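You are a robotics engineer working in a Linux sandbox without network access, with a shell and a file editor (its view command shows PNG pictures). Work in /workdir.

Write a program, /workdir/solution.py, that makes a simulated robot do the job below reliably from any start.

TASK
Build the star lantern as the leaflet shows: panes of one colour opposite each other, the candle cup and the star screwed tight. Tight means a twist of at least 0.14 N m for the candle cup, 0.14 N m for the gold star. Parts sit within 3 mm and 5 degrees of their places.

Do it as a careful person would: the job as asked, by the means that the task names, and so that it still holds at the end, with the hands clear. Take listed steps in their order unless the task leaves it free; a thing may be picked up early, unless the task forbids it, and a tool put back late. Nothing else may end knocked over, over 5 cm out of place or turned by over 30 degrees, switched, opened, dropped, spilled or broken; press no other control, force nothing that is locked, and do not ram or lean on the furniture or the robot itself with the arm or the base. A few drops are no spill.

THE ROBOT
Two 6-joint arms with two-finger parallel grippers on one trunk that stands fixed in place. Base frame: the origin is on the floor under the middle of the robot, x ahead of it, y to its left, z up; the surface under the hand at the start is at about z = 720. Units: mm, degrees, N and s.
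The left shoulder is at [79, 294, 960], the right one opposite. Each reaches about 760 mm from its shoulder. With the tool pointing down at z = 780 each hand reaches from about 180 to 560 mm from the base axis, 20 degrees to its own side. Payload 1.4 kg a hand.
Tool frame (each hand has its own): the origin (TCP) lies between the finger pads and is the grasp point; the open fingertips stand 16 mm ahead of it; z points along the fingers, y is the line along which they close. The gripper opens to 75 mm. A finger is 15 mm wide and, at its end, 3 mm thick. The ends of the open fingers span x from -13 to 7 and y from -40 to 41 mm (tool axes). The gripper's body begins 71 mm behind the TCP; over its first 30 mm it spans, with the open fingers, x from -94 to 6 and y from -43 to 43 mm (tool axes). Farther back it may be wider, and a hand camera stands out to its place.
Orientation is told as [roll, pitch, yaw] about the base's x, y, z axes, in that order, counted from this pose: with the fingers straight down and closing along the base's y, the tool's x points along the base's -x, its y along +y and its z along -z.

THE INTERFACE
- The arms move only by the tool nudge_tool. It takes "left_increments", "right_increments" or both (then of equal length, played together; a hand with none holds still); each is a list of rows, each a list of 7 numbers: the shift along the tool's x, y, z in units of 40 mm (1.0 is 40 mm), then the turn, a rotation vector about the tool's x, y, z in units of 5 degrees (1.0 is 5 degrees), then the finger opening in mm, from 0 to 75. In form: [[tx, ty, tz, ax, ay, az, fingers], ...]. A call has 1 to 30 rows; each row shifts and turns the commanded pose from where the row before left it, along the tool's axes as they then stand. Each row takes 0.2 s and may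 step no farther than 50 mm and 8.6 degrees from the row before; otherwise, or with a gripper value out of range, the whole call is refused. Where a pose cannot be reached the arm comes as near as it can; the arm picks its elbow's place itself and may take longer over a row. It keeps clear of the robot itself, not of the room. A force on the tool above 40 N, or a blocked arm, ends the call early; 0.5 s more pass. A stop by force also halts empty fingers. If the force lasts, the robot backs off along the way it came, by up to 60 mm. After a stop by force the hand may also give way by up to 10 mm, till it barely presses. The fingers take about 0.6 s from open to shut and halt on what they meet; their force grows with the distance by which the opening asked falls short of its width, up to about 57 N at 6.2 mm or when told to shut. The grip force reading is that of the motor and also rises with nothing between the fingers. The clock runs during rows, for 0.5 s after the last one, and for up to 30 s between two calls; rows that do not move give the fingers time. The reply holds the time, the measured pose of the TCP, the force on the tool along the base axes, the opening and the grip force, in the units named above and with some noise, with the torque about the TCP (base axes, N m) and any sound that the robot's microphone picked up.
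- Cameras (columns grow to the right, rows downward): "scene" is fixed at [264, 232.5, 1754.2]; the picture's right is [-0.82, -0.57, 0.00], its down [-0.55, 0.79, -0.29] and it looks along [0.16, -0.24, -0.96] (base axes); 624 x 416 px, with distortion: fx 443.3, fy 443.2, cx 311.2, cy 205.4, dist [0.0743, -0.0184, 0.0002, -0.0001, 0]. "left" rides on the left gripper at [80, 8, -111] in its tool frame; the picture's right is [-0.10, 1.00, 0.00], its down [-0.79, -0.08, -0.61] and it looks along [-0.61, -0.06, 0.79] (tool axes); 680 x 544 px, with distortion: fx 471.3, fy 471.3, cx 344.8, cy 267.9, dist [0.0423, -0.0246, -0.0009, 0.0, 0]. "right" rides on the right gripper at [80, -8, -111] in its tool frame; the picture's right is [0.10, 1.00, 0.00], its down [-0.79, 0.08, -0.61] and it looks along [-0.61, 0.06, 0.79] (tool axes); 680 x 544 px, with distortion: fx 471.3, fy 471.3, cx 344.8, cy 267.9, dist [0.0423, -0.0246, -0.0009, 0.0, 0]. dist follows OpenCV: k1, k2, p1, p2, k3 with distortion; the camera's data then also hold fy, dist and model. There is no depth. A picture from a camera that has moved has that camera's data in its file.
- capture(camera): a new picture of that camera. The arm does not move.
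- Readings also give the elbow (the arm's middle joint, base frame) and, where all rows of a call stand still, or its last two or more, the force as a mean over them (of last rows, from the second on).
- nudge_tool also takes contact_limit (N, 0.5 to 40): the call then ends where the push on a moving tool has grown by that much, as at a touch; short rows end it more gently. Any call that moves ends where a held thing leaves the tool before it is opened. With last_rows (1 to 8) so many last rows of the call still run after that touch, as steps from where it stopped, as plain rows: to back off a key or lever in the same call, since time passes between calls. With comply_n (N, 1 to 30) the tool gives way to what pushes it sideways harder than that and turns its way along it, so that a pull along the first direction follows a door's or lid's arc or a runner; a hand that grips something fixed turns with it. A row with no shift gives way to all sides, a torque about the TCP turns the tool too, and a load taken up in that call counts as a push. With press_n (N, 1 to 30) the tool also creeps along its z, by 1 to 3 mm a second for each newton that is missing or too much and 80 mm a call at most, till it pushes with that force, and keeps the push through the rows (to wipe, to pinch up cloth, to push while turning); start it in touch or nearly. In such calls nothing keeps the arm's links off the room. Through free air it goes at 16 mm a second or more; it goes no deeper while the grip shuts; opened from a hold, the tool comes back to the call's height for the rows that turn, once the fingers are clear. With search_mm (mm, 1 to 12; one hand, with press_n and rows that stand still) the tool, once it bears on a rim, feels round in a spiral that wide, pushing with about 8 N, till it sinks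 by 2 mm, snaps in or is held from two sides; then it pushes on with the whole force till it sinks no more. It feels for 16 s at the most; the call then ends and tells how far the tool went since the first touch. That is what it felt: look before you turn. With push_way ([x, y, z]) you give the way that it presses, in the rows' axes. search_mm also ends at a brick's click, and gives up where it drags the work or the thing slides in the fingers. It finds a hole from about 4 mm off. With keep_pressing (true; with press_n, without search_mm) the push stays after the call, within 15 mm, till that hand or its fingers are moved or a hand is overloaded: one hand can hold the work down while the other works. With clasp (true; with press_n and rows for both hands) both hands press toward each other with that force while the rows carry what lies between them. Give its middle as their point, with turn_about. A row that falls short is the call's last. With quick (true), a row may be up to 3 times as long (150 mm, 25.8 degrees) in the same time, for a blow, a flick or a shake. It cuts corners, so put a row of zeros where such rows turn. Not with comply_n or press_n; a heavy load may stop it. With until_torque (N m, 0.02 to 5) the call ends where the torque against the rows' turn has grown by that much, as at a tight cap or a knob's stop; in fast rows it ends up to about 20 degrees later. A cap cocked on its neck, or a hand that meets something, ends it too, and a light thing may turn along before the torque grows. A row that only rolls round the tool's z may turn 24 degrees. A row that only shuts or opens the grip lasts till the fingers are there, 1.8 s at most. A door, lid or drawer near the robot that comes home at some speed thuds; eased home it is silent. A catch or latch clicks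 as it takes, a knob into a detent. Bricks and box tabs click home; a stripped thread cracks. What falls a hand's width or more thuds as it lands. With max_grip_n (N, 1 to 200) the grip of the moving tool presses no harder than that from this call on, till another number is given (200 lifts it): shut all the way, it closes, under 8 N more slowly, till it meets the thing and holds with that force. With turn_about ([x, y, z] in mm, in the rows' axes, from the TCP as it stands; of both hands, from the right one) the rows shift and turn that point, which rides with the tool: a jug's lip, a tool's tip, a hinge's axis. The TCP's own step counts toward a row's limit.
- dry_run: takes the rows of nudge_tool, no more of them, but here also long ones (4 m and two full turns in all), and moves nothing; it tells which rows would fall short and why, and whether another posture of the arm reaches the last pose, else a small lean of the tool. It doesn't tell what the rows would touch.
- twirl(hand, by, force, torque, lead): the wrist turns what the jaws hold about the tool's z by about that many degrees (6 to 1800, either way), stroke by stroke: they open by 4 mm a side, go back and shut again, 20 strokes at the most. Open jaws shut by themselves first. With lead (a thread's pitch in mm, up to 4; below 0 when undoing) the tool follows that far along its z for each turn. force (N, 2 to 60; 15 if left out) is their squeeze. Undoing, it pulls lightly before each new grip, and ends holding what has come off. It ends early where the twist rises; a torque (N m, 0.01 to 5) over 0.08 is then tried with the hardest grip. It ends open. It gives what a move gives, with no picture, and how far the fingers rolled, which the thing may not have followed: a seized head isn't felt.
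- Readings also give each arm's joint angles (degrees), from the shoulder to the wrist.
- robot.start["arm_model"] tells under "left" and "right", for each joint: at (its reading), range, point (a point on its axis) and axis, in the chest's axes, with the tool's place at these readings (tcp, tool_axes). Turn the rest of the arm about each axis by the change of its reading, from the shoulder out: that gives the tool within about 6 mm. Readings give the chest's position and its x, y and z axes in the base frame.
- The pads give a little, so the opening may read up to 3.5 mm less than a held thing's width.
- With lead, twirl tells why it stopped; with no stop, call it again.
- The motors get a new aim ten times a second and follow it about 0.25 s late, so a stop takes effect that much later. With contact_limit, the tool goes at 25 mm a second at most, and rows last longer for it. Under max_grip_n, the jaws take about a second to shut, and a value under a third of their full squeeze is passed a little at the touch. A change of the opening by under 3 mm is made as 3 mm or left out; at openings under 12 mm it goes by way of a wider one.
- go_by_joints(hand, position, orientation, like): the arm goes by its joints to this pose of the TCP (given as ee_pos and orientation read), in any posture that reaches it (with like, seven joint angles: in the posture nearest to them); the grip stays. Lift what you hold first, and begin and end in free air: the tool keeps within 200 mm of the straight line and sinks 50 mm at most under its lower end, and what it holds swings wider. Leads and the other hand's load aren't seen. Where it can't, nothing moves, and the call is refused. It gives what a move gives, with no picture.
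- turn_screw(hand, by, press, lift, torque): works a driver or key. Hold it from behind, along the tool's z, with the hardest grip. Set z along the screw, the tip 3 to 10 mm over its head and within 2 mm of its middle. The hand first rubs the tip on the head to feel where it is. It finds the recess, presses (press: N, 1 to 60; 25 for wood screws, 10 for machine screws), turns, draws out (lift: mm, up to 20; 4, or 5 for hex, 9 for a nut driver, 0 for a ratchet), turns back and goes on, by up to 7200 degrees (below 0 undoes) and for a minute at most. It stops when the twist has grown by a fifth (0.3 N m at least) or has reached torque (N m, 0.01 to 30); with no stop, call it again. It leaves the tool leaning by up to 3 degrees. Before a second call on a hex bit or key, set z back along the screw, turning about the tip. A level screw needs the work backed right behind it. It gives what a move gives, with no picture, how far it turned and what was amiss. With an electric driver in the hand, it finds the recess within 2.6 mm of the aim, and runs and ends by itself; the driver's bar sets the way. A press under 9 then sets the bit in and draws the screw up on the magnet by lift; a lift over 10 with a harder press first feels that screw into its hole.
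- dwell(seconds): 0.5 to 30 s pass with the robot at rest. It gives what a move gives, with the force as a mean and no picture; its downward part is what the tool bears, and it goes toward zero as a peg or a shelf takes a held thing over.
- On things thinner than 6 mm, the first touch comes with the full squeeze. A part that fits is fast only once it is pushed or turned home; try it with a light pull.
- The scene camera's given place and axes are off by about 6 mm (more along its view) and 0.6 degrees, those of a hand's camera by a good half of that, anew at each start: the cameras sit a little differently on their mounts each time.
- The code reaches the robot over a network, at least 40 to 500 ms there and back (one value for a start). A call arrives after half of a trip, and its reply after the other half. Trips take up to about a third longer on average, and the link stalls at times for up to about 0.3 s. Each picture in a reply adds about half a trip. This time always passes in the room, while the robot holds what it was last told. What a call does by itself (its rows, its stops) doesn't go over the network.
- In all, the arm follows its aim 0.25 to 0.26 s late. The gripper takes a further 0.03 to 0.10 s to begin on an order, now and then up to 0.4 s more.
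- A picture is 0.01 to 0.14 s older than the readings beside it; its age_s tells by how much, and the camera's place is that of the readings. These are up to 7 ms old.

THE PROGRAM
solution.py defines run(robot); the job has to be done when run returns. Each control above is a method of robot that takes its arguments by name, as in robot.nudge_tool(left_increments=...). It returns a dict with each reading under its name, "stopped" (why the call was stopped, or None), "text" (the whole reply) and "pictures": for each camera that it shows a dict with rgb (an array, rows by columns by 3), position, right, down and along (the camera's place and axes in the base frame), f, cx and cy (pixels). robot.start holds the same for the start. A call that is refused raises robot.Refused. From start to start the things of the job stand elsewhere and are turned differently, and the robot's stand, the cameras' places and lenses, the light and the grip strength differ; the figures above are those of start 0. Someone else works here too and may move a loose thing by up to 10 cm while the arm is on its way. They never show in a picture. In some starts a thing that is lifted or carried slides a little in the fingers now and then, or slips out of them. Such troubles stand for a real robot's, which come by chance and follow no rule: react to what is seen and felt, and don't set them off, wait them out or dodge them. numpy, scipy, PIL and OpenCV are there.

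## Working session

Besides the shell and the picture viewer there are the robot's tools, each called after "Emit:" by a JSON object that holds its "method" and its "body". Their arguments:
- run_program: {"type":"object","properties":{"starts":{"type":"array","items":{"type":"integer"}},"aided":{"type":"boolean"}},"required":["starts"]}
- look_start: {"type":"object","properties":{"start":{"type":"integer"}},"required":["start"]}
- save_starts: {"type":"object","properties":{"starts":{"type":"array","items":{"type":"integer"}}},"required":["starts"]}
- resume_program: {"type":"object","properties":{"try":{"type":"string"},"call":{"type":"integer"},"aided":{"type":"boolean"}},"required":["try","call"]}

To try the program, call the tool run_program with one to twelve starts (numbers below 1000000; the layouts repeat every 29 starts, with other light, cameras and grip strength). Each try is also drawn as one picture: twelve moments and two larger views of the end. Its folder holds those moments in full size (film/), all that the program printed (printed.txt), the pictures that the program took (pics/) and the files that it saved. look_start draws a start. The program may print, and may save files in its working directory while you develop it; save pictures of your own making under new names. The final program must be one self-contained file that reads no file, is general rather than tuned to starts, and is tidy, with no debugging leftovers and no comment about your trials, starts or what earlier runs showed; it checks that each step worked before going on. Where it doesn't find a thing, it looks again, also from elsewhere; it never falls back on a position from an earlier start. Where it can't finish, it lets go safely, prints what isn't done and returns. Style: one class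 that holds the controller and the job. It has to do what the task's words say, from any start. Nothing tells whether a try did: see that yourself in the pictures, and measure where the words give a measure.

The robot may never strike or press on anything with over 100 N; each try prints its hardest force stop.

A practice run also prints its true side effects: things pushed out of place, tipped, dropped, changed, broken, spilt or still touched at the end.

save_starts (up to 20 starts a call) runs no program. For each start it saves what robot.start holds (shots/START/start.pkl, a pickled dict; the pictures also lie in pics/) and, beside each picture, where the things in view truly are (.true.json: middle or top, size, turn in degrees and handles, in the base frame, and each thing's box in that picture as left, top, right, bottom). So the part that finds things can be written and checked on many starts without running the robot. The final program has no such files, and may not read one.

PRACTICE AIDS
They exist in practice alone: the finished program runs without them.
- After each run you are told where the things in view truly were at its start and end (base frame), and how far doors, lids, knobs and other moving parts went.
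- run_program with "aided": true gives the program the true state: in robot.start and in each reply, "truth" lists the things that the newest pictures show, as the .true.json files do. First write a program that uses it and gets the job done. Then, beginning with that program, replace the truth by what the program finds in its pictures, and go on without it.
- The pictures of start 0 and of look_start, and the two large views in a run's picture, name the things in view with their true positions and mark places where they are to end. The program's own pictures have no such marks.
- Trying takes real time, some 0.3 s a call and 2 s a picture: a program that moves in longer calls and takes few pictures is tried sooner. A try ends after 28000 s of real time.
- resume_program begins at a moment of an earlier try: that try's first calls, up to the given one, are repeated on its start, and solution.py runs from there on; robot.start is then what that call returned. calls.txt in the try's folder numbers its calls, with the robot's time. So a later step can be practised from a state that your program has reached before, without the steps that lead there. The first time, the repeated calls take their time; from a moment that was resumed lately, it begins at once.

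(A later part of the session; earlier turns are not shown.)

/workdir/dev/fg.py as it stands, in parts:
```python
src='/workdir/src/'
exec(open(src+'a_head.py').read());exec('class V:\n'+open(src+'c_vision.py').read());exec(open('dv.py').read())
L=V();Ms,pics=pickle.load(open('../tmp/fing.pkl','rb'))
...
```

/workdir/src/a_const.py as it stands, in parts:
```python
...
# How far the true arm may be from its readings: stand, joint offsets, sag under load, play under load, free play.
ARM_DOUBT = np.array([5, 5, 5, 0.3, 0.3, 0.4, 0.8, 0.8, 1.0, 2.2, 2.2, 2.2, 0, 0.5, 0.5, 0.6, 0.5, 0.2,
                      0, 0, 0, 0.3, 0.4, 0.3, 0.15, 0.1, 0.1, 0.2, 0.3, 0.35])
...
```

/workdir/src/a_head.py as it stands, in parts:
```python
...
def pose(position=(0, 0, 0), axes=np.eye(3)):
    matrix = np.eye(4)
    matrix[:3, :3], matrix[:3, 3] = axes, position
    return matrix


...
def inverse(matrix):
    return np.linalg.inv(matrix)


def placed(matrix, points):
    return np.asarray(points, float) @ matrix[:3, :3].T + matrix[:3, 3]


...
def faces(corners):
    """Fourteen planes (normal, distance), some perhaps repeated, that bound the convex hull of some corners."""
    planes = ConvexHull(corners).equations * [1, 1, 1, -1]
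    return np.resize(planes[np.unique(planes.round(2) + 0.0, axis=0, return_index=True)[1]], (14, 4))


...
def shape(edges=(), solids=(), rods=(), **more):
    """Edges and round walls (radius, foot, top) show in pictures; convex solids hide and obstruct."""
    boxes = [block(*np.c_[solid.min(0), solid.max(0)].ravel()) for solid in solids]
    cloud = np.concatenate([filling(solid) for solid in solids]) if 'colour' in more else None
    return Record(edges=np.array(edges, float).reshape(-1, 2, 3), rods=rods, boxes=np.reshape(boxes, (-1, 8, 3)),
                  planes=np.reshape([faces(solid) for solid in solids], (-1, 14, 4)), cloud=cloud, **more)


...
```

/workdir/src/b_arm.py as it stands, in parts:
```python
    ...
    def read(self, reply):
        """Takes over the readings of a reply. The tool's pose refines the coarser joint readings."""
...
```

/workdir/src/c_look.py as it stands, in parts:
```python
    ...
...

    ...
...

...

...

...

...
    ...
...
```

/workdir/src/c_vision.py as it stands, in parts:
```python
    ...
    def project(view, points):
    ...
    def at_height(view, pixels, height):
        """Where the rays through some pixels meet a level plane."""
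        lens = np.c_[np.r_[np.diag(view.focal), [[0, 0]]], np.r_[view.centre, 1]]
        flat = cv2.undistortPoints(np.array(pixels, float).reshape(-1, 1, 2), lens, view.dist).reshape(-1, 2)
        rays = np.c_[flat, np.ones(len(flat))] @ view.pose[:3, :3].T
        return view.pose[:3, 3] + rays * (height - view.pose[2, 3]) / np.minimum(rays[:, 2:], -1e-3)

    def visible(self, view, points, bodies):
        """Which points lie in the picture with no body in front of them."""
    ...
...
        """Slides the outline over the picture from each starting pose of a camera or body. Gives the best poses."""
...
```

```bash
        if done and learn:
            short = (path[-1] - arm.joints) * ways
            for joint in np.nonzero(np.abs(steps[-3:].sum(0)) > 0.4)[0]:
                arm.drag[int(ways[joint] > 0), joint] += np.clip(0.3 * short[joint], -0.1, 0.1)
            arm.drag = np.clip(arm.drag, 0.3 * FRICTION, 2 * FRICTION)
        return done

    def trim(self, arm, goal, point, weights, tries=10):
        """Taps single joints with short pulses until the weighted miss of a point on the tool is below one."""
        choices = np.array(list(itertools.product((0, 1), repeat=6)), float)[1:]
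        jacobian = weights @ self.jacobian(arm, goal, point)
        effect = (jacobian ** 2).sum(0)
        for _ in range(tries):
            miss = jacobian @ (goal - arm.joints)
            if miss @ miss < 1:
                return True
            used = jacobian * choices[:, None]
            normal = used.transpose(0, 2, 1) @ used + np.diag(0.1 * effect + 1e-3)
            steps = np.linalg.solve(normal, (miss @ used)[..., None])[..., 0]
            scatter = choices * FRICTION * 0.1 + 0.3 * np.abs(steps)
            step = steps[(((miss - steps @ jacobian.T) ** 2).sum(1) + scatter ** 2 @ effect).argmin()]
            ways, before = np.sign(step), arm.joints
            side = (ways > 0).astype(int), np.arange(6)
            pulse = np.where(ways == 0, self.resting(arm, before), before + ways * arm.kick[side] + step)
            if not self.play(arm, [pulse, pulse, self.resting(arm, before + step)]):
                return False
            gone = (arm.joints - before) * ways
            change = 0.5 * (np.abs(step) - gone) + 0.07 * FRICTION * (gone < 0.04)
            arm.kick[side] += np.abs(ways) * np.clip(change, -0.25 * FRICTION, 0.25 * FRICTION)
            arm.kick = np.clip(arm.kick, 0.4 * FRICTION, 2.5 * FRICTION)
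        return np.linalg.norm(jacobian @ (goal - arm.joints)) < 1

    def fingers(self, arm, opening, squeeze=None):
        """Sets the opening, or shuts the fingers with a given force."""
        arm.opening, arm.squeeze = min(opening, 75), squeeze or arm.squeeze
        self.play(arm, [arm.aimed] * (3 if opening == 0 else 1))
E
cat > b_plan.py <<'E'

    # ---------------------------------------------------------------- keeping clear

    def arm_bodies(self, arm, blur, joints=None, opening=None):
        frames = self.true_links(arm, joints)
        half = (arm.width if opening is None else opening) / 2
        return ([Record(shape=form, pose=frames[n], blur=blur) for n, form in LINK_SHAPES.items()]
                + [Record(shape=form, pose=frames[4] @ pose(sign * half * Y), blur=blur / 2)
                   for sign, form in FINGERS.items()])

    def other(self, arm):
        return self.arms[arm is self.arms[0]]

    def obstacles(self, arm, ignore=(), partner=True):
        """The solids that an arm has to avoid."""
        skipped = [id(body) for body in (arm.held, *ignore)]
        bodies = [body for body in self.things if id(body) not in skipped and body.pose is not None]
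        if self.board:
            bodies.append(Record(shape=SURROUNDINGS, pose=self.board.pose))
        return bodies + (self.arm_bodies(self.other(arm), 12) if partner else [])

    @staticmethod
    def room(points, radii, bodies):
        """For each row of balls, the least distance to the bodies' solids, up to 30."""
        planes, boxes = solids_of(bodies)
        grown = np.concatenate([np.full(len(body.shape.boxes), getattr(body, 'blur', 0)) for body in bodies])[:, None]
        low, high = (boxes.min(1) - grown).astype(np.float32), (boxes.max(1) + grown).astype(np.float32)
        near = (low < points.max((0, 1)) + 70).all(1) & (high > points.min((0, 1)) - 70).all(1)
        planes, low, high, rough = planes[near], low[near], high[near], points.astype(np.float32)
        apart = sum(np.maximum(np.maximum(low[:, n] - rough[..., n, None], rough[..., n, None] - high[:, n]), 0) ** 2
                    for n in range(3))
        row, ball, solid = np.nonzero(apart < ((radii + 30) ** 2)[:, None])
        beyond = (np.einsum('nkd,nd->nk', planes[solid, :, :3], points[row, ball]) - planes[solid, :, 3]).max(1, initial=-99)
        boxed = np.sqrt(apart[row, ball, solid])
        least = np.full(len(points), 30.0)
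        np.minimum.at(least, row, np.where(boxed > 0, np.maximum(beyond, boxed), beyond) - radii[ball])
        return least

    def clearance(self, arm, postures, bodies, opening=None, load=None):
        """How far the arm, with its load (points in the tool's frame), stays from the bodies in each posture."""
        finger = FINGER_BALLS + (0, (arm.width if opening is None else opening) / 2, 0, 0)
        groups = [*LINK_BALLS.items(), (4, finger), (4, finger * (1, -1, 1, 1))]
        if load is not None:
            groups.append((4, np.c_[load, np.zeros(len(load))]))
        radii, least = np.concatenate([balls[:, 3] for _, balls in groups]), []
        for chunk in np.array_split(postures, len(postures) // 40 + 1):
            frames = self.true_links(arm, chunk)
            points = np.concatenate([balls[:, :3] @ frames[n, :, :3, :3].transpose(0, 2, 1) + frames[n, :, None, :3, 3]
                                     for n, balls in groups], 1)
            trunk = (np.hypot(points[..., 0], np.maximum(np.abs(points[..., 1]) - 330, 0)) - radii - 150
                     + np.maximum(points[..., 2] - radii - 1020, 0))
            least.append(np.minimum(self.room(points, radii, bodies), trunk.min(1)))
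        return np.concatenate(least)

    def route(self, arm, goal, margin=16):
        """A joint path to a posture that keeps clear of everything, or None."""
        bodies = self.obstacles(arm)
        load = placed(arm.grasp, arm.held.shape.cloud) if arm.held else None
        ends = np.array([arm.joints, goal])
        at_ends, weights = self.clearance(arm, ends, bodies, load=load), np.array([9, 9, 7, 4, 3, 2])

        def free(postures):
            away = np.linalg.norm((postures[:, None] - ends) * weights, axis=2)
            needed = np.minimum(margin, (at_ends - 1.5 + 0.15 * away).min(1))
            fine = self.clearance(arm, postures, bodies, load=load) >= needed
            if arm.held:
                fine &= self.over_table(self.tool(arm, postures)[:, :3, 3]) | (away.min(1) < 80)
            return fine

        nodes, known = ends, {}
        for scatter in (0, 0.15, 0.5, 1, 1.5, 2):
            if scatter:
                share = np.clip(self.random.uniform(-0.5, 1.5, (30, 1)), 0, 1)
                raised = self.random.uniform(2, 30, (30, 1)) * (0, -1, 0.25, 0.6, 0, 0)
                extra = ends[0] + share * (ends[1] - ends[0]) + raised
                extra = np.clip(extra + scatter * self.random.normal(0, (8, 6, 10, 12, 12, 12), (30, 6)), LOWEST, HIGHEST)
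                nodes = np.r_[nodes, extra[free(extra)]]
            costs = np.linalg.norm((nodes[:, None] - nodes) * weights, axis=2) + 40
            for _ in range(25):
                for pair, fine in known.items():
                    costs[pair] = costs[pair[::-1]] = costs[pair] * fine
                before, chain = dijkstra(costs, indices=1, return_predecessors=True)[1], [0]
                while before[chain[-1]] >= 0:
                    chain.append(before[chain[-1]])
                if len(chain) == 1:
                    break
                for a, b in zip(chain, chain[1:]):
                    if (a, b) not in known:
                        known[a, b] = free(np.linspace(nodes[a], nodes[b], int(costs[a, b] / 18) + 1)).all()
                    if not known[a, b]:
                        break
                else:
                    return nodes[chain]
        return None

    def over_table(self, points):
        local = placed(inverse(self.board.pose), points)
        return (local[..., 0] > -262) & (np.abs(local[..., 1]) < 470)

    def travel(self, arm, goal, speed=1.0):
        """Takes the arm to a posture through free air. If the other arm is in the way, that one gives way."""
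        for _ in range(3):
            path = self.route(arm, goal)
            if path is None and not self.other(arm).held and np.abs(self.other(arm).joints - self.other(arm).home).max() > 3:
                self.travel(self.other(arm), self.other(arm).home)
                path = self.route(arm, goal)
            path = self.route(arm, goal, margin=7) if path is None else path
            if path is None:
                raise RuntimeError(f'no free way for the {arm.name} arm')
            dense = np.concatenate([np.linspace(a, b, 8) for a, b in zip(path, path[1:])])
            done = self.follow(arm, dense, speed)
            self.check_hold(arm)
            if done and (np.abs(arm.joints - goal) < 1 + 2 * FRICTION).all():
                return
            self.anchor(arm)
        raise RuntimeError(f'the {arm.name} arm does not get to its goal')

    def straight(self, arm, start, end, count=8):
        """The postures along a straight move of the tool; NaN where it leaves the reach."""
        change = difference(end, start)
        return self.reach(arm, np.array([moved(start, share * change) for share in np.linspace(0, 1, count)]))

    def slide(self, arm, goal, speed=0.4, learn=False):
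        """Moves the tool straight to a pose, as far as it can reach."""
        path = self.straight(arm, self.tool(arm), goal, 12)
        path = [arm.joints, *path[1:][np.isfinite(path[1:]).all(1)]]
        done = len(path) > 1 and self.follow(arm, path, speed, learn)
        self.check_hold(arm)
        return done
E
cat > c_look.py <<'E'

    # ---------------------------------------------------------------- looking

    def known(self, but=()):
        skipped = [id(body) for body in but]
        return [body for body in self.things if body.pose is not None and id(body) not in skipped]

    def resting_things(self, but=()):
        return self.known([arm.held for arm in self.arms] + list(but))

    def snap(self, name):
        view = self.view_of(self.robot.capture(camera=name)['pictures'][name], name)
        view.screens = [body for arm in self.arms for body in self.arm_bodies(arm, 5 if arm.name != name else 3)]
        return view

    def look_over(self):
        """A picture of the scene camera, whose pose is known once the board has been found."""
        view = self.snap('scene')
        view.pose = view.guess = self.scene_pose if self.board else view.pose
        view.spread, view.sure = spread(0.3, 0.02), True
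        return view

    def find_mount(self, arm, view):
        """Finds how the camera sits on its hand from the outline of the open fingers."""
        given = inverse(self.forward(arm, arm.joints)) @ view.pose
        lines = [(FINGER_OUTLINE + (0, arm.width / 2, 0)) * (1, sign, 1) for sign in (-1, 1)]
        fingers = Record(shape=shape([edge for line in lines for edge in zip(line, line[1:])]), pose=np.eye(4))
        own = Record(**{**vars(view), 'pose': given, 'guess': given, 'spread': spread(2.5, 0.2), 'screens': [
            Record(shape=shape(solids=[pillar(1, 900, 901)]), pose=np.eye(4))]})
        score = self.match(own, [fingers], own, [given @ pose(depth * Z) for depth in range(-6, 7, 2)], 26, keep=4)
        view.maps, view.scale = own.maps, own.scale
        if score > arm.mount_score:
            arm.mount, arm.mount_score = own.pose, score

    def look(self, arm, unsure=()):
        """A picture of a hand's camera, placed by the edges of the things at rest in it."""
        view = self.snap(arm.name)
        if arm.mount_score < 0.8 and arm.width > 60 and not arm.held:
            self.find_mount(arm, view)
        view.pose = view.guess = self.tool(arm) @ arm.mount
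        errors = self.error_map(arm, view.pose[:3, 3])
        view.spread = errors @ arm.doubt @ errors.T + spread(0.4, 0.08)
        own = self.arm_bodies(arm, 3)[-3:]
        view.screens = own + self.arm_bodies(self.other(arm), 7)
        view.screens[0] = Record(shape=PALM, pose=own[0].pose, blur=2)
        wide = np.sqrt(view.spread.diagonal()[3:].max())
        draws = self.random.multivariate_normal(np.zeros(6), view.spread, 4 + int(12 * wide))
        marks = self.resting_things(unsure)
        rest = self.known(marks)
        self.match(view, marks, view, [view.pose] + [moved(view.pose, draw) for draw in draws], 16 + 14 * wide, rest,
                   keep=2 + int(2 * wide))
        change = difference(view.pose, view.guess)
        view.sure = view.score > 0.42 and view.marks > 120 and change @ np.linalg.solve(view.spread, change) < 60
        if view.sure:
            self.learn(arm, view)
            arm.placed = True
            view.guess, view.spread = view.pose, 9 * view.doubt + spread(0.3, 0.05)
        else:
            view.pose = view.guess
        view.screens = [Record(shape=PALM, pose=view.pose @ inverse(arm.mount), blur=2)] + [
            Record(shape=form, pose=view.pose @ inverse(arm.mount) @ pose(sign * arm.width / 2 * Y), blur=1.5)
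            for sign, form in FINGERS.items()] + view.screens[3:]
        return view

    def tint(self, view, colour):
        """How well each pixel has a part's colour, judged against the grey of the board."""
        spots = placed(self.board.pose, np.mgrid[-200:120:20, -400:401:20, 0:1].reshape(3, -1).T)
        pixels = self.project(view, spots[self.visible(view, spots, self.known())]).round().astype(int)
        if len(pixels) > 15:
            self.greys[view.name] = np.median(view.image[pixels[:, 1], pixels[:, 0]], 0)
        grey = self.greys.get(view.name, np.full(3, 170, np.float32))
        red, green, blue = np.moveaxis(np.log(view.image / grey + 0.03), -1, 0)
        warm, yellow, lit = red - green, green - blue, ramp(np.maximum(red, green), -1.8, -1.2)
        return lit * {
            'brass': lambda: ramp(yellow, 0.42, 0.65) * ramp(warm, 0.8, 0.6) * ramp(warm, -0.05, 0.05),
            'wood': lambda: ramp(warm, 0.27, 0.35) * ramp(warm, 0.7, 0.6) * ramp(yellow, 0.15, 0.25) * ramp(yellow, 0.7, 0.55),
            'red': lambda: ramp(warm - yellow, 0.2, 0.4),
            'green': lambda: ramp(warm, -0.12, -0.25),
            'wax': lambda: ramp(blue, 0.05, 0.2) * ramp(yellow, 0.2, 0.1),
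            'post': lambda: ramp(yellow, 0.06, 0.12) * ramp(yellow, 0.3, 0.22) * ramp(warm, 0.22, 0.15) * ramp(red, -0.3, 0),
            'tin': lambda: ramp(warm, 0.02, 0.05) * ramp(warm, 0.3, 0.2) * ramp(yellow, 0.25, 0.15),
        }[colour]()

    def coloured(self, view, body, tint):
        """The share of a body's visible surface that has the given tint."""
        points = placed(body.pose, 0.85 * body.shape.cloud + 0.15 * body.shape.middle * Z)
        points = points[self.visible(view, points, self.known([body]))]
        pixels = self.project(view, points).round().astype(int)
        return tint[pixels[:, 1], pixels[:, 0]].sum() / (len(pixels) + 2)

    def ground(self, point):
        """The height of the board or the table under a point."""
        x, y, _ = placed(inverse(self.board.pose), point)
        return self.board.pose[2, 3] - 9 * (not (-215 < x < 125 and abs(y) < 420))

    def ways_to_rest(self, part, point):
        """The poses in which a part may stand or lie with its middle over a point."""
        stances = {'cup': [(0, 15, [0])], 'candle': [(0, 36, [0])], 'frame': [(0, 9, range(0, 90, 6))],
                   'roof': [(0, 30, range(0, 90, 6))],
                   'star': [(0, 22, range(0, 180, 30)), (102, 10, range(0, 360, 12))]}.get(part.kind, [])
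        return [pose((*point[:2], self.ground(point) + height)) @ spun(yaw) @ spun(tip, X) @ pose(-part.shape.middle * Z)
                for tip, height, yaws in stances for yaw in yaws]

    def rest_spread(self, part):
        if part.kind == 'star':
            return spread((30, 30, 4), (9, 9, 30))
        return spread((30, 30, 0.7), (0.4, 0.4, 30))

    def settle_on(self, view, part, starts, radius, tint):
        """Fits a part at rest from several starting poses. Gives its merit by edges and colour, and its pose."""
        part.spread, others, best = self.rest_spread(part), self.known([part]), (0, None)
        for candidate in self.search(view, [part], part, starts, radius, others, keep=4):
            part.pose = part.guess = candidate
            self.fit([view], [part], [part], others)
            merit = part.score * (0.5 + 0.5 * ramp(self.coloured(view, part, tint), 0.05, 0.4))
            if merit > best[0]:
                best = merit, part.pose
        return best

    def find(self, view, part):
        """Looks for a loose part all over a picture: near patches of its colour, by its edges."""
        part.pose = None
        tint, others = self.tint(view, part.shape.colour), self.known()
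        scale = view.focal[0] / np.linalg.norm(view.pose[:3, 3] - self.board.pose[:3, 3]) * (1 if view.name == 'scene' else 1.2)
        size = np.ptp(part.shape.cloud[:, 0]) * scale
        free = tint.copy()
        for body in others[1:]:
            for corners in self.project(view, placed(body.pose, body.shape.boxes)):
                if np.ptp(corners) < 2000:
                    cv2.fillConvexPoly(free, cv2.convexHull(corners.astype(np.int32)), 0)
        cells = np.mgrid[0:view.size[1]:4, 0:view.size[0]:4][::-1].reshape(2, -1).T
        spots = self.at_height(view, cells, self.board.pose[2, 3] + part.shape.middle)
        x, y, _ = placed(inverse(self.board.pose), spots).T
        usable = (x > -290) & (x < 128) & (np.abs(y) < 440) & self.visible(view, spots, [self.board])
        strength = cv2.GaussianBlur(free, (0, 0), min(size / 4, 20))[cells[:, 1], cells[:, 0]] * usable
        best = (0, None)
        for _ in range(3):
            peak = strength.argmax()
            if strength[peak] < 0.06:
                break
            best = max(best, self.settle_on(view, part, self.ways_to_rest(part, spots[peak]), 0.3 * size + 16 * scale, tint),
                       key=lambda entry: entry[0])
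            strength = strength * (np.linalg.norm(cells - cells[peak], axis=1) > 0.5 * size + 8 * scale)
        part.merit, part.pose = best if best[0] > 0.25 else (0, None)
        return part.pose is not None

    def find_board(self, view):
        """Finds the board in the scene camera's picture, and corrects that camera by it."""
        board = Record(kind='board', shape=SHAPES['board'], spread=spread((200, 200, 1), (0.01, 0.01, 2)))
        base = shape(np.r_[SHAPES['board'].edges, SHAPES['base'].edges], [pillar(65, 0, 17.7)])
        both = Record(shape=base, pose=pose((600, 0, 729)), guess=pose((600, 0, 729)), spread=board.spread)
        starts = [pose((x, y, 729)) @ spun(yaw) for x in (480, 600, 720) for y in (-180, -60, 60, 180) for yaw in (-3, 0, 3)]
        self.match(view, [both], both, starts, 40)
        view.spread = spread(5, 0.4)
        self.fit([view], [both], [both, view])
        if both.score > 0.4:
            board.pose, self.scene_pose = both.pose, view.pose
            return board
E
python3 - <<'E'
s=open('/workdir/src/c_vision.py').read()
s=s.replace('''            item.pose = start
            self.solve([(view, body, mark[0], trace[1] + shift''','''            item.pose = start
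            item.guess = guess if fixed else start
            self.solve([(view, body, mark[0], trace[1] + shift''')
s=s.replace("def search(self, view, bodies, item, starts, radius, others=(), keep=1):","def search(self, view, bodies, item, starts, radius, others=(), keep=1, fixed=True):")
s=s.replace("origin, found, marks = item.pose, [], None","origin, guess, found, marks = item.pose, item.guess, [], None")
open('/workdir/src/c_vision.py','w').write(s)
s=open('/workdir/src/c_look.py').read()
s=s.replace("starts, radius, others, keep=4):","starts, radius, others, keep=4, fixed=False):")
open('/workdir/src/c_look.py','w').write(s)
s=open('/workdir/src/a_const.py').read()
s=s.replace("FINGER_BALLS = finger_balls()\n","FINGER_BALLS = finger_balls()\nPALM = shape(solids=[block(-94, 10, -66, 66, -101, -62)])\n")
open('/workdir/src/a_const.py','w').write(s)
E
cat > b0_init.py <<'E'


class LanternBuilder:
    """Drives the robot through the steps of the leaflet."""

    def __init__(self, robot):
        self.robot = robot
        self.random = np.random.default_rng(0)
        self.arms = [self.arm_of('left', 1), self.arm_of('right', -1)]
        self.things, self.greys = [], {}
        self.board = self.base = self.scene_pose = None
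        self.read(robot.start)

    def arm_of(self, name, side):
        points = np.array(self.robot.start['arm_model'][name]['point']) + self.robot.start['chest position']
        return Record(name=name, side=side, foot=np.r_[points[0, :2], points[1, 2]], joints=np.zeros(6), aimed=None,
                      home=np.array([38.0 * side, -12, 14, -28, 0, 0]), opening=75, squeeze=15, held=None, grasp=None,
                      errors=np.zeros(30), doubt=np.diag(ARM_DOUBT ** 2), placed=False, mount=None, mount_score=-1,
                      drag=np.array([FRICTION + SAG, FRICTION - SAG]), kick=np.array([FRICTION + SAG, FRICTION - SAG]) * 1.1)

    def add(self, kind, where=None):
        part = Record(kind=kind, shape=SHAPES[kind], pose=where, guess=where, spread=spread(1, 1), fitted=False)
        self.things.append(part)
        return part
E
cd ../dev && cat > off.py <<'E'
src='/workdir/src/'
exec(''.join(open(src+f+'.py').read() for f in 'a_head a_const a_parts b0_init b_kin b_arm b_plan c_vision c_look'.split()));exec(open('/workdir/dev/dv.py').read())
import json
KIND={'short candle':'candle','grooved post':'post','red pane':'red pane','green pane':'green pane','top frame':'frame','tin roof':'roof','candle cup':'cup','gold star':'star'}
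def body(k,T,sp=spread(1,1)): return Record(kind=k,shape=SHAPES[k],pose=T,guess=T,spread=sp)
def truth(n):
    seen={}
    for c in('scene','left','right'):
        for t in json.load(open(f'/workdir/shots/{n}/pics/000_{c}.true.json'))['things']: seen[(t['name'],tuple(t['centre']))]=t
    return list(seen.values())
def true_bodies(n):
    th=truth(n);out=[]
    p=min((t['centre'] for t in th if t['name']=='grooved post'),key=lambda c:c[1]);B=np.array([p[0]+130,p[1]-200,729])
    out=[body('board',pose(B)),body('base',pose(B))]
    for t in th:
        if t['name'] not in KIND: continue
        k=KIND[t['name']];R=rotation([0,0,0 if k=='post' else t['yaw']])@rotation([t['tilt'] if k=='star' else 0,0,0])
        out.append(body(k,pose(np.array(t['centre'])-R[:,2]*t['size'][2]/2,R)))
    return out
def fake(n):
    st=pickle.load(open(f'/workdir/shots/{n}/start.pkl','rb'))
    return LanternBuilder(Record(start=st,capture=lambda camera:st))
E
cat > sc3.py <<'E'
exec(open('off.py').read())
for n in map(int,sys.argv[1:]):
    L=fake(n);tb=true_bodies(n);t=time.time();v=L.look_over();L.board=L.find_board(v)
    out=f"{n} board {difference(L.board.pose,tb[0].pose)[[0,1,2,5]].round(1)} {time.time()-t:.1f}s";off=L.board.pose[:3,3]-tb[0].pose[:3,3]
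    L.things=[L.board];L.add('base',L.board.pose)
    for i in range(4): L.add('post',L.board.pose@pose((-130,200+60*i,0)));L.add('red pane',L.board.pose@pose((-120,-227-52*i,0)))
    for k in('frame','roof','cup','candle','star'):
        p=L.add(k);t=time.time();ok=L.find(v,p);T=[b for b in tb if b.kind==k][0].pose;m=p.shape.middle*Z
        if ok:
            e=np.linalg.norm(placed(p.pose,m)-off-placed(T,m));a=np.degrees(np.arccos(np.clip(p.pose[:3,2]@T[:3,2],-1,1))) if k=='star' else (difference(p.pose,T)[5]+45)%90-45 if k in('frame','roof') else 0
            out+=f" | {k} {p.merit:.2f} e{e:.0f} a{a:.0f}"+('!!' if e>6 else '')
        else: out+=f" | {k} none"
        vis=L.visible(v,placed(T,SHAPES[k].cloud)+off+[0,0,1],[L.board]).mean()
        if vis<.8: out+=f'(vis {vis:.1f})'
    print(out,f'{time.time()-t:.1f}s')
E
(python3 sc3.py $(seq 0 14) > ../tmp/o1 2>&1 & python3 sc3.py $(seq 15 28) > ../tmp/o2 2>&1; wait; cat ../tmp/o1 ../tmp/o2)
```

```text
0 board [18.7 -5.4 -0.3  0.6] 1.1s | frame 0.84 e3 a0 | roof 0.84 e3 a0 | cup 0.72 e0 a0 | candle none | star 0.67 e12 a109!! 1.0s
1 board [5.4 0.8 0.  0. ] 0.8s | frame 0.88 e1 a-0 | roof 0.83 e1 a-0 | cup 0.64 e0 a0 | candle none | star 0.30 e276 a111!!(vis 0.0) 1.0s
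2 board [14.2  3.5  0.3 -0. ] 0.7s | frame 0.81 e1 a0 | roof 0.84 e1 a-0 | cup 0.66 e0 a0 | candle 0.78 e1 a0 | star 0.62 e13 a103!! 0.9s
3 board [ 9.6 -6.4  0.2 -0.2] 0.6s | frame 0.83 e2 a-0 | roof 0.78 e1 a-1 | cup 0.68 e2 a0 | candle 0.32 e204 a0!!(vis 0.0) | star 0.36 e159 a112!!(vis 0.0) 0.9s
4 board [-1.5  3.8 -0.   0.2] 0.7s | frame 0.78 e2 a1 | roof 0.84 e2 a1 | cup 0.70 e0 a0 | candle 0.74 e0 a0 | star 0.64 e23 a93!! 1.0s
5 board [-0.2  5.5 -0.3  0.3] 0.8s | frame 0.82 e1 a0 | roof 0.83 e2 a1 | cup 0.67 e0 a0 | candle 0.77 e0 a0 | star 0.48 e487 a98!!(vis 0.0) 1.0s
6 board [13.6 -6.1 -0.2 -0.2] 0.7s | frame 0.26 e561 a29!! | roof 0.68 e1 a0 | cup 0.66 e1 a0 | candle 0.75 e3 a0 | star 0.61 e17 a102!! 0.7s
7 board [12.9 -0.7  0.  -0.1] 0.5s | frame 0.33 e482 a-2!! | roof 0.80 e1 a-0 | cup 0.66 e1 a0 | candle 0.78 e1 a0 | star 0.62 e18 a100!! 0.7s
8 board [21.4 -2.6 -0.1 -0.5] 0.5s | frame 0.33 e624 a-0!! | roof 0.74 e2 a-0 | cup 0.66 e1 a0 | candle 0.75 e3 a0 | star 0.58 e3 a9 0.6s
9 board [11.3 15.3 -0.2 -0.2] 0.6s | frame 0.84 e5 a-0(vis 0.8) | roof 0.82 e2 a0 | cup 0.68 e0 a0 | candle none | star 0.63 e21 a100!! 0.9s
10 board [1.3 9.6 0.  0.2] 0.6s | frame 0.31 e487 a0!! | roof 0.72 e1 a1 | cup 0.74 e0 a0 | candle 0.69 e1 a0 | star 0.71 e19 a102!! 0.6s
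11 board [ 8.3 -4.3 -0.1  0.5] 0.7s | frame 0.77 e1 a-0 | roof 0.82 e4 a0 | cup 0.64 e0 a0 | candle 0.80 e0 a0 | star 0.66 e15 a106!! 0.8s
12 board [ 4.   2.4 -0.3  0.2] 0.7s | frame 0.84 e1 a1 | roof 0.82 e2 a0 | cup 0.55 e0 a0 | candle none(vis 0.3) | star none(vis 0.0) 0.9s
13 board [ 8.8  0.  -0.4  0.1] 0.7s | frame 0.88 e1 a1 | roof 0.81 e1 a0 | cup 0.71 e0 a0 | candle 0.76 e1 a0 | star 0.68 e19 a90!! 0.6s
14 board [ 8.5  0.6 -0.1 -0.2] 0.6s | frame 0.81 e1 a0 | roof 0.80 e1 a0(vis 0.5) | cup 0.69 e1 a0 | candle 0.36 e193 a0!! | star 0.39 e300 a107!! 0.8s
15 board [5.5 5.  0.  0.1] 1.0s | frame 0.86 e1 a-0 | roof 0.85 e1 a0 | cup 0.65 e0 a0 | candle 0.26 e94 a0!! | star 0.65 e18 a106!! 0.4s
16 board [14.1  6.6 -0.3 -0.5] 0.4s | frame 0.35 e488 a3!! | roof 0.76 e2 a-0 | cup 0.56 e137 a0!! | candle 0.77 e2 a0 | star 0.58 e293 a83!! 0.7s
17 board [22.4 -2.6  0.1  0.1] 0.5s | frame none | roof 0.83 e1 a-0 | cup 0.62 e0 a0 | candle 0.47 e182 a0!!(vis 0.8) | star 0.36 e199 a105!!(vis 0.0) 0.6s
18 board [3.9 2.5 0.2 0.3] 0.5s | frame 0.80 e1 a0 | roof 0.83 e1 a1 | cup 0.67 e0 a0 | candle 0.79 e0 a0 | star 0.68 e3 a5 0.6s
19 board [ 8.2  6.1  0.1 -0. ] 0.5s | frame 0.81 e1 a-0 | roof 0.77 e2 a-1 | cup 0.63 e0 a0 | candle 0.68 e1 a0 | star 0.61 e17 a105!! 0.6s
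20 board [ 9.5 -1.1 -0.2  0.6] 0.4s | frame 0.91 e2 a1 | roof 0.79 e3 a0 | cup 0.66 e2 a0 | candle 0.80 e1 a0 | star 0.71 e0 a4 0.6s
21 board [ 1.8 -0.6  0.  -0.5] 0.5s | frame 0.89 e3 a-0 | roof 0.82 e4 a-0 | cup 0.68 e2 a0 | candle 0.63 e4 a0 | star 0.51 e12 a67!!(vis 0.2) 1.0s
22 board [1.2 1.8 0.3 0.2] 0.8s | frame 0.87 e2 a-0 | roof 0.82 e2 a0 | cup 0.67 e1 a0 | candle 0.44 e141 a0!!(vis 0.0) | star 0.68 e1 a5 0.6s
23 board [20.2 -5.2 -0.  -0.1] 0.5s | frame 0.85 e2 a0 | roof 0.84 e2 a-0 | cup 0.70 e1 a0 | candle 0.74 e2 a0 | star 0.70 e19 a112!! 0.7s
24 board [-1.7  4.3 -0.   0.4] 0.4s | frame 0.78 e1 a0 | roof 0.78 e3 a0 | cup 0.72 e1 a0 | candle 0.71 e2 a0 | star 0.67 e14 a103!! 0.7s
25 board [ 6.6 -1.  -0.  -0.2] 0.5s | frame 0.29 e459 a11!! | roof 0.77 e2 a0 | cup 0.72 e1 a0 | candle 0.81 e2 a0 | star 0.65 e18 a105!! 0.7s
26 board [11.9  6.2  0.2  0.2] 0.5s | frame 0.28 e500 a18!! | roof 0.83 e3 a0 | cup 0.70 e0 a0 | candle 0.30 e305 a0!!(vis 0.1) | star 0.53 e585 a80!!(vis 0.0) 0.7s
27 board [ 7.6 -8.5  0.1 -0.5] 0.5s | frame 0.87 e3 a-0 | roof 0.84 e2 a-0 | cup 0.65 e2 a0 | candle 0.75 e3 a0 | star 0.54 e14 a69!! 0.6s
28 board [8.3 3.6 0.  0.4] 0.5s | frame none | roof 0.85 e3 a0 | cup 0.69 e1 a0 | candle 0.76 e1 a0 | star 0.74 e1 a3 0.6s
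```

```bash
cd /workdir/src && python3 - <<'E'
s=open('a_head.py').read()
s=s.replace("planes=np.reshape([faces(solid) for solid in solids], (-1, 14, 4)), cloud=cloud, **more)","planes=np.reshape([faces(solid) for solid in solids], (-1, 14, 4)), solids=solids, cloud=cloud, **more)")
open('a_head.py','w').write(s)
s=open('a_const.py').read()
s=s.replace("np.array([5, 5, 5, 0.3, 0.3, 0.4,","np.array([11, 8, 3, 0.2, 0.2, 0.4,")
open('a_const.py','w').write(s)
s=open('c_look.py').read()
a=s.index('    def coloured(');b=s.index('    def ground(')
s=s[:a]+'''    def silhouette(self, view, bodies):
        mask = np.zeros(view.image.shape[:2], np.uint8)
        for body in bodies:
            for solid in body.shape.solids:
                corners = placed(body.pose, solid)
                if ((corners - view.pose[:3, 3]) @ view.pose[:3, 2]).max() > 10:
                    cv2.fillConvexPoly(mask, cv2.convexHull(self.project(view, corners).round().astype(np.int32)), 1)
        return mask

    def stands_out(self, view, body, tint, open_ground):
        """How much more of its colour there is within a body's silhouette than around it."""
        inside = self.silhouette(view, [body])
        width = 14 * view.focal[0] / np.linalg.norm(view.pose[:3, 3] - body.pose[:3, 3])
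        around = cv2.dilate(inside, np.ones((2 * int(min(width, 30)) + 1,) * 2, np.uint8)) > inside
        inside, around = (inside > 0) & open_ground, around & open_ground
        return (tint[inside].sum() - 0.7 * tint[around].sum()) / (inside.sum() + 10)

'''+s[b:]
a=s.index('    def settle_on(');b=s.index('    def find_board(')
s=s[:a]+'''    def settle_on(self, view, part, starts, radius, tint, open_ground):
        """Fits a part at rest from several starting poses. Gives its merit by edges and colour, and its pose."""
        part.spread, others, best = self.rest_spread(part), self.known([part]), (0, None)
        for tipped in {round(start[2, 2], 2) for start in starts}:
            alike = [start for start in starts if round(start[2, 2], 2) == tipped]
            for candidate in self.search(view, [part], part, alike, radius, others, 2 + len(alike) // 12, fixed=False):
                part.pose = part.guess = candidate
                self.fit([view], [part], [part], others)
                colour = 0.8 if part.kind == 'roof' else self.stands_out(view, part, tint, open_ground)
                merit = part.score * (0.5 + 0.6 * np.clip(colour, -0.3, 0.8))
                best = max(best, (merit, part.pose), key=lambda entry: entry[0])
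        return best

    def find(self, view, part):
        """Looks for a loose part all over a picture: near patches of its colour, by its edges."""
        part.pose = None
        tint = self.tint(view, part.shape.colour)
        alike = [body for body in self.known([self.board]) if body.shape.colour == part.shape.colour or body.kind == 'roof']
        open_ground = cv2.dilate(self.silhouette(view, alike), np.ones((3, 3), np.uint8)) == 0
        cells = np.mgrid[0:view.size[1]:3, 0:view.size[0]:3][::-1].reshape(2, -1).T
        spots = self.at_height(view, cells, self.board.pose[2, 3] + part.shape.middle)
        x, y, _ = placed(inverse(self.board.pose), spots).T
        usable = (x > -268) & (x < 125) & (np.abs(y) < 430)
        cells, spots = cells[usable], spots[usable]
        shown = self.visible(view, spots, [self.board])
        cells, spots = cells[shown], spots[shown]
        if len(spots) < 50:
            return False
        scales = view.focal[0] / np.linalg.norm(spots - view.pose[:3, 3], axis=1)
        size, best = np.ptp(part.shape.cloud[:, 0]), (0, None)
        blur = min(size * np.median(scales) / 4, 15)
        strength = cv2.GaussianBlur(tint * open_ground, (0, 0), blur)
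        strength = (strength - 0.7 * cv2.blur(strength, (int(10 * blur),) * 2))[cells[:, 1], cells[:, 0]]
        for _ in range(5):
            peak = strength.argmax()
            if strength[peak] < 0.03 or best[0] > 0.66:
                break
            starts, radius = self.ways_to_rest(part, spots[peak]), (0.3 * size + 18) * scales[peak]
            best = max(best, self.settle_on(view, part, starts, radius, tint, open_ground), key=lambda entry: entry[0])
            strength = strength * (np.linalg.norm(spots - spots[peak], axis=1) > 0.4 * size + 12)
        part.merit, part.pose = best if best[0] > 0.3 else (0, None)
        return part.pose is not None

'''+s[b:]
open('c_look.py','w').write(s)
E
cd ../dev; sed -i 's/out=f"{n} board {difference(L.board.pose,tb\[0\].pose)\[\[0,1,2,5\]\].round(1)} {time.time()-t:.1f}s"/out=f"{n}"/' sc3.py
(python3 sc3.py $(seq 0 14) > ../tmp/o1 2>&1 & python3 sc3.py $(seq 15 28) > ../tmp/o2 2>&1; wait; cat ../tmp/o1 ../tmp/o2)
```

```text
0 | frame 0.82 e3 a0 | roof 0.82 e3 a0 | cup 0.57 e0 a0 | candle 0.49 e1 a0 | star 0.53 e17 a105!! 0.9s
1 | frame 0.85 e1 a-0 | roof 0.82 e1 a-0 | cup 0.53 e0 a0 | candle 0.52 e1 a0 | star 0.34 e264 a64!!(vis 0.0) 1.3s
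2 | frame 0.79 e1 a0 | roof 0.82 e1 a-0 | cup 0.55 e0 a0 | candle 0.59 e1 a0 | star 0.47 e12 a106!! 1.2s
3 | frame 0.78 e2 a-0 | roof 0.77 e1 a-1 | cup 0.58 e2 a0 | candle none(vis 0.0) | star none(vis 0.0) 1.2s
4 | frame 0.75 e2 a1 | roof 0.83 e2 a1 | cup 0.57 e0 a0 | candle 0.53 e0 a0 | star 0.48 e15 a85!! 1.1s
5 | frame 0.80 e1 a0 | roof 0.82 e2 a1 | cup 0.57 e0 a0 | candle 0.57 e0 a0 | star 0.34 e235 a11!!(vis 0.0) 1.3s
6 | frame 0.88 e1 a0 | roof 0.71 e1 a0 | cup 0.55 e1 a0 | candle 0.53 e3 a0 | star 0.40 e17 a102!! 1.2s
7 | frame 0.84 e1 a-0 | roof 0.78 e1 a-0 | cup 0.55 e1 a0 | candle 0.55 e1 a0 | star 0.37 e17 a94!! 1.3s
8 | frame 0.86 e2 a-0 | roof 0.73 e2 a-0 | cup 0.57 e1 a0 | candle 0.54 e3 a0 | star 0.47 e3 a9 1.2s
9 | frame 0.64 e5 a-0(vis 0.8) | roof 0.80 e2 a0 | cup 0.53 e0 a0 | candle 0.48 e2 a0 | star 0.40 e22 a99!! 1.3s
10 | frame 0.79 e1 a1 | roof 0.70 e1 a1 | cup 0.61 e0 a0 | candle 0.49 e1 a0 | star 0.47 e19 a102!! 1.2s
11 | frame 0.73 e2 a-0 | roof 0.81 e4 a0 | cup 0.52 e0 a0 | candle 0.58 e0 a0 | star 0.47 e3 a6 1.0s
12 | frame 0.82 e1 a1 | roof 0.80 e2 a0 | cup 0.46 e1 a0 | candle 0.39 e379 a0!!(vis 0.3) | star 0.34 e254 a100!!(vis 0.0) 1.7s
13 | frame 0.85 e1 a1 | roof 0.80 e1 a0 | cup 0.56 e0 a0 | candle 0.62 e1 a0 | star 0.53 e19 a90!! 1.9s
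14 | frame 0.79 e1 a0 | roof 0.78 e1 a0(vis 0.5) | cup 0.60 e1 a0 | candle 0.44 e2 a0 | star 0.43 e17 a103!! 1.8s
15 | frame 0.83 e1 a-0 | roof 0.83 e1 a0 | cup 0.54 e0 a0 | candle 0.56 e0 a0 | star 0.42 e2 a6 1.2s
16 | frame 0.80 e2 a0 | roof 0.74 e2 a-0 | cup 0.42 e4 a0 | candle 0.57 e2 a0 | star 0.40 e7 a137!! 1.2s
17 | frame 0.80 e1 a0 | roof 0.81 e1 a-0 | cup 0.51 e0 a0 | candle 0.43 e2 a0(vis 0.8) | star 0.34 e320 a71!!(vis 0.0) 1.7s
18 | frame 0.78 e1 a0 | roof 0.81 e1 a1 | cup 0.56 e0 a0 | candle 0.62 e0 a0 | star 0.51 e3 a5 1.8s
19 | frame 0.79 e1 a-0 | roof 0.76 e2 a-1 | cup 0.52 e0 a0 | candle 0.47 e1 a0 | star 0.47 e2 a6 1.5s
20 | frame 0.84 e2 a1 | roof 0.76 e3 a0 | cup 0.51 e2 a0 | candle 0.50 e1 a0 | star 0.59 e1 a4 2.0s
21 | frame 0.85 e3 a-0 | roof 0.81 e4 a-0 | cup 0.59 e2 a0 | candle 0.57 e4 a0 | star 0.32 e149 a51!!(vis 0.2) 1.3s
22 | frame 0.83 e2 a-0 | roof 0.81 e2 a0 | cup 0.56 e1 a0 | candle 0.33 e485 a0!!(vis 0.0) | star 0.59 e1 a5 1.4s
23 | frame 0.84 e2 a0 | roof 0.82 e2 a-0 | cup 0.58 e1 a0 | candle 0.46 e2 a0 | star 0.54 e19 a112!! 1.5s
24 | frame 0.76 e1 a0 | roof 0.76 e3 a0 | cup 0.59 e0 a0 | candle 0.50 e2 a0 | star 0.49 e16 a106!! 1.0s
25 | frame 0.85 e2 a0 | roof 0.75 e2 a0 | cup 0.58 e1 a0 | candle 0.59 e2 a0 | star 0.46 e3 a2 1.3s
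26 | frame 0.86 e1 a1 | roof 0.81 e3 a0 | cup 0.61 e0 a0 | candle 0.31 e340 a0!!(vis 0.1) | star 0.32 e285 a72!!(vis 0.0) 1.1s
27 | frame 0.86 e3 a-0 | roof 0.82 e2 a-0 | cup 0.55 e2 a0 | candle 0.57 e3 a0 | star 0.34 e200 a25!! 1.3s
28 | frame 0.84 e2 a0 | roof 0.84 e3 a0 | cup 0.58 e1 a0 | candle 0.59 e1 a0 | star 0.54 e1 a4 1.2s
```

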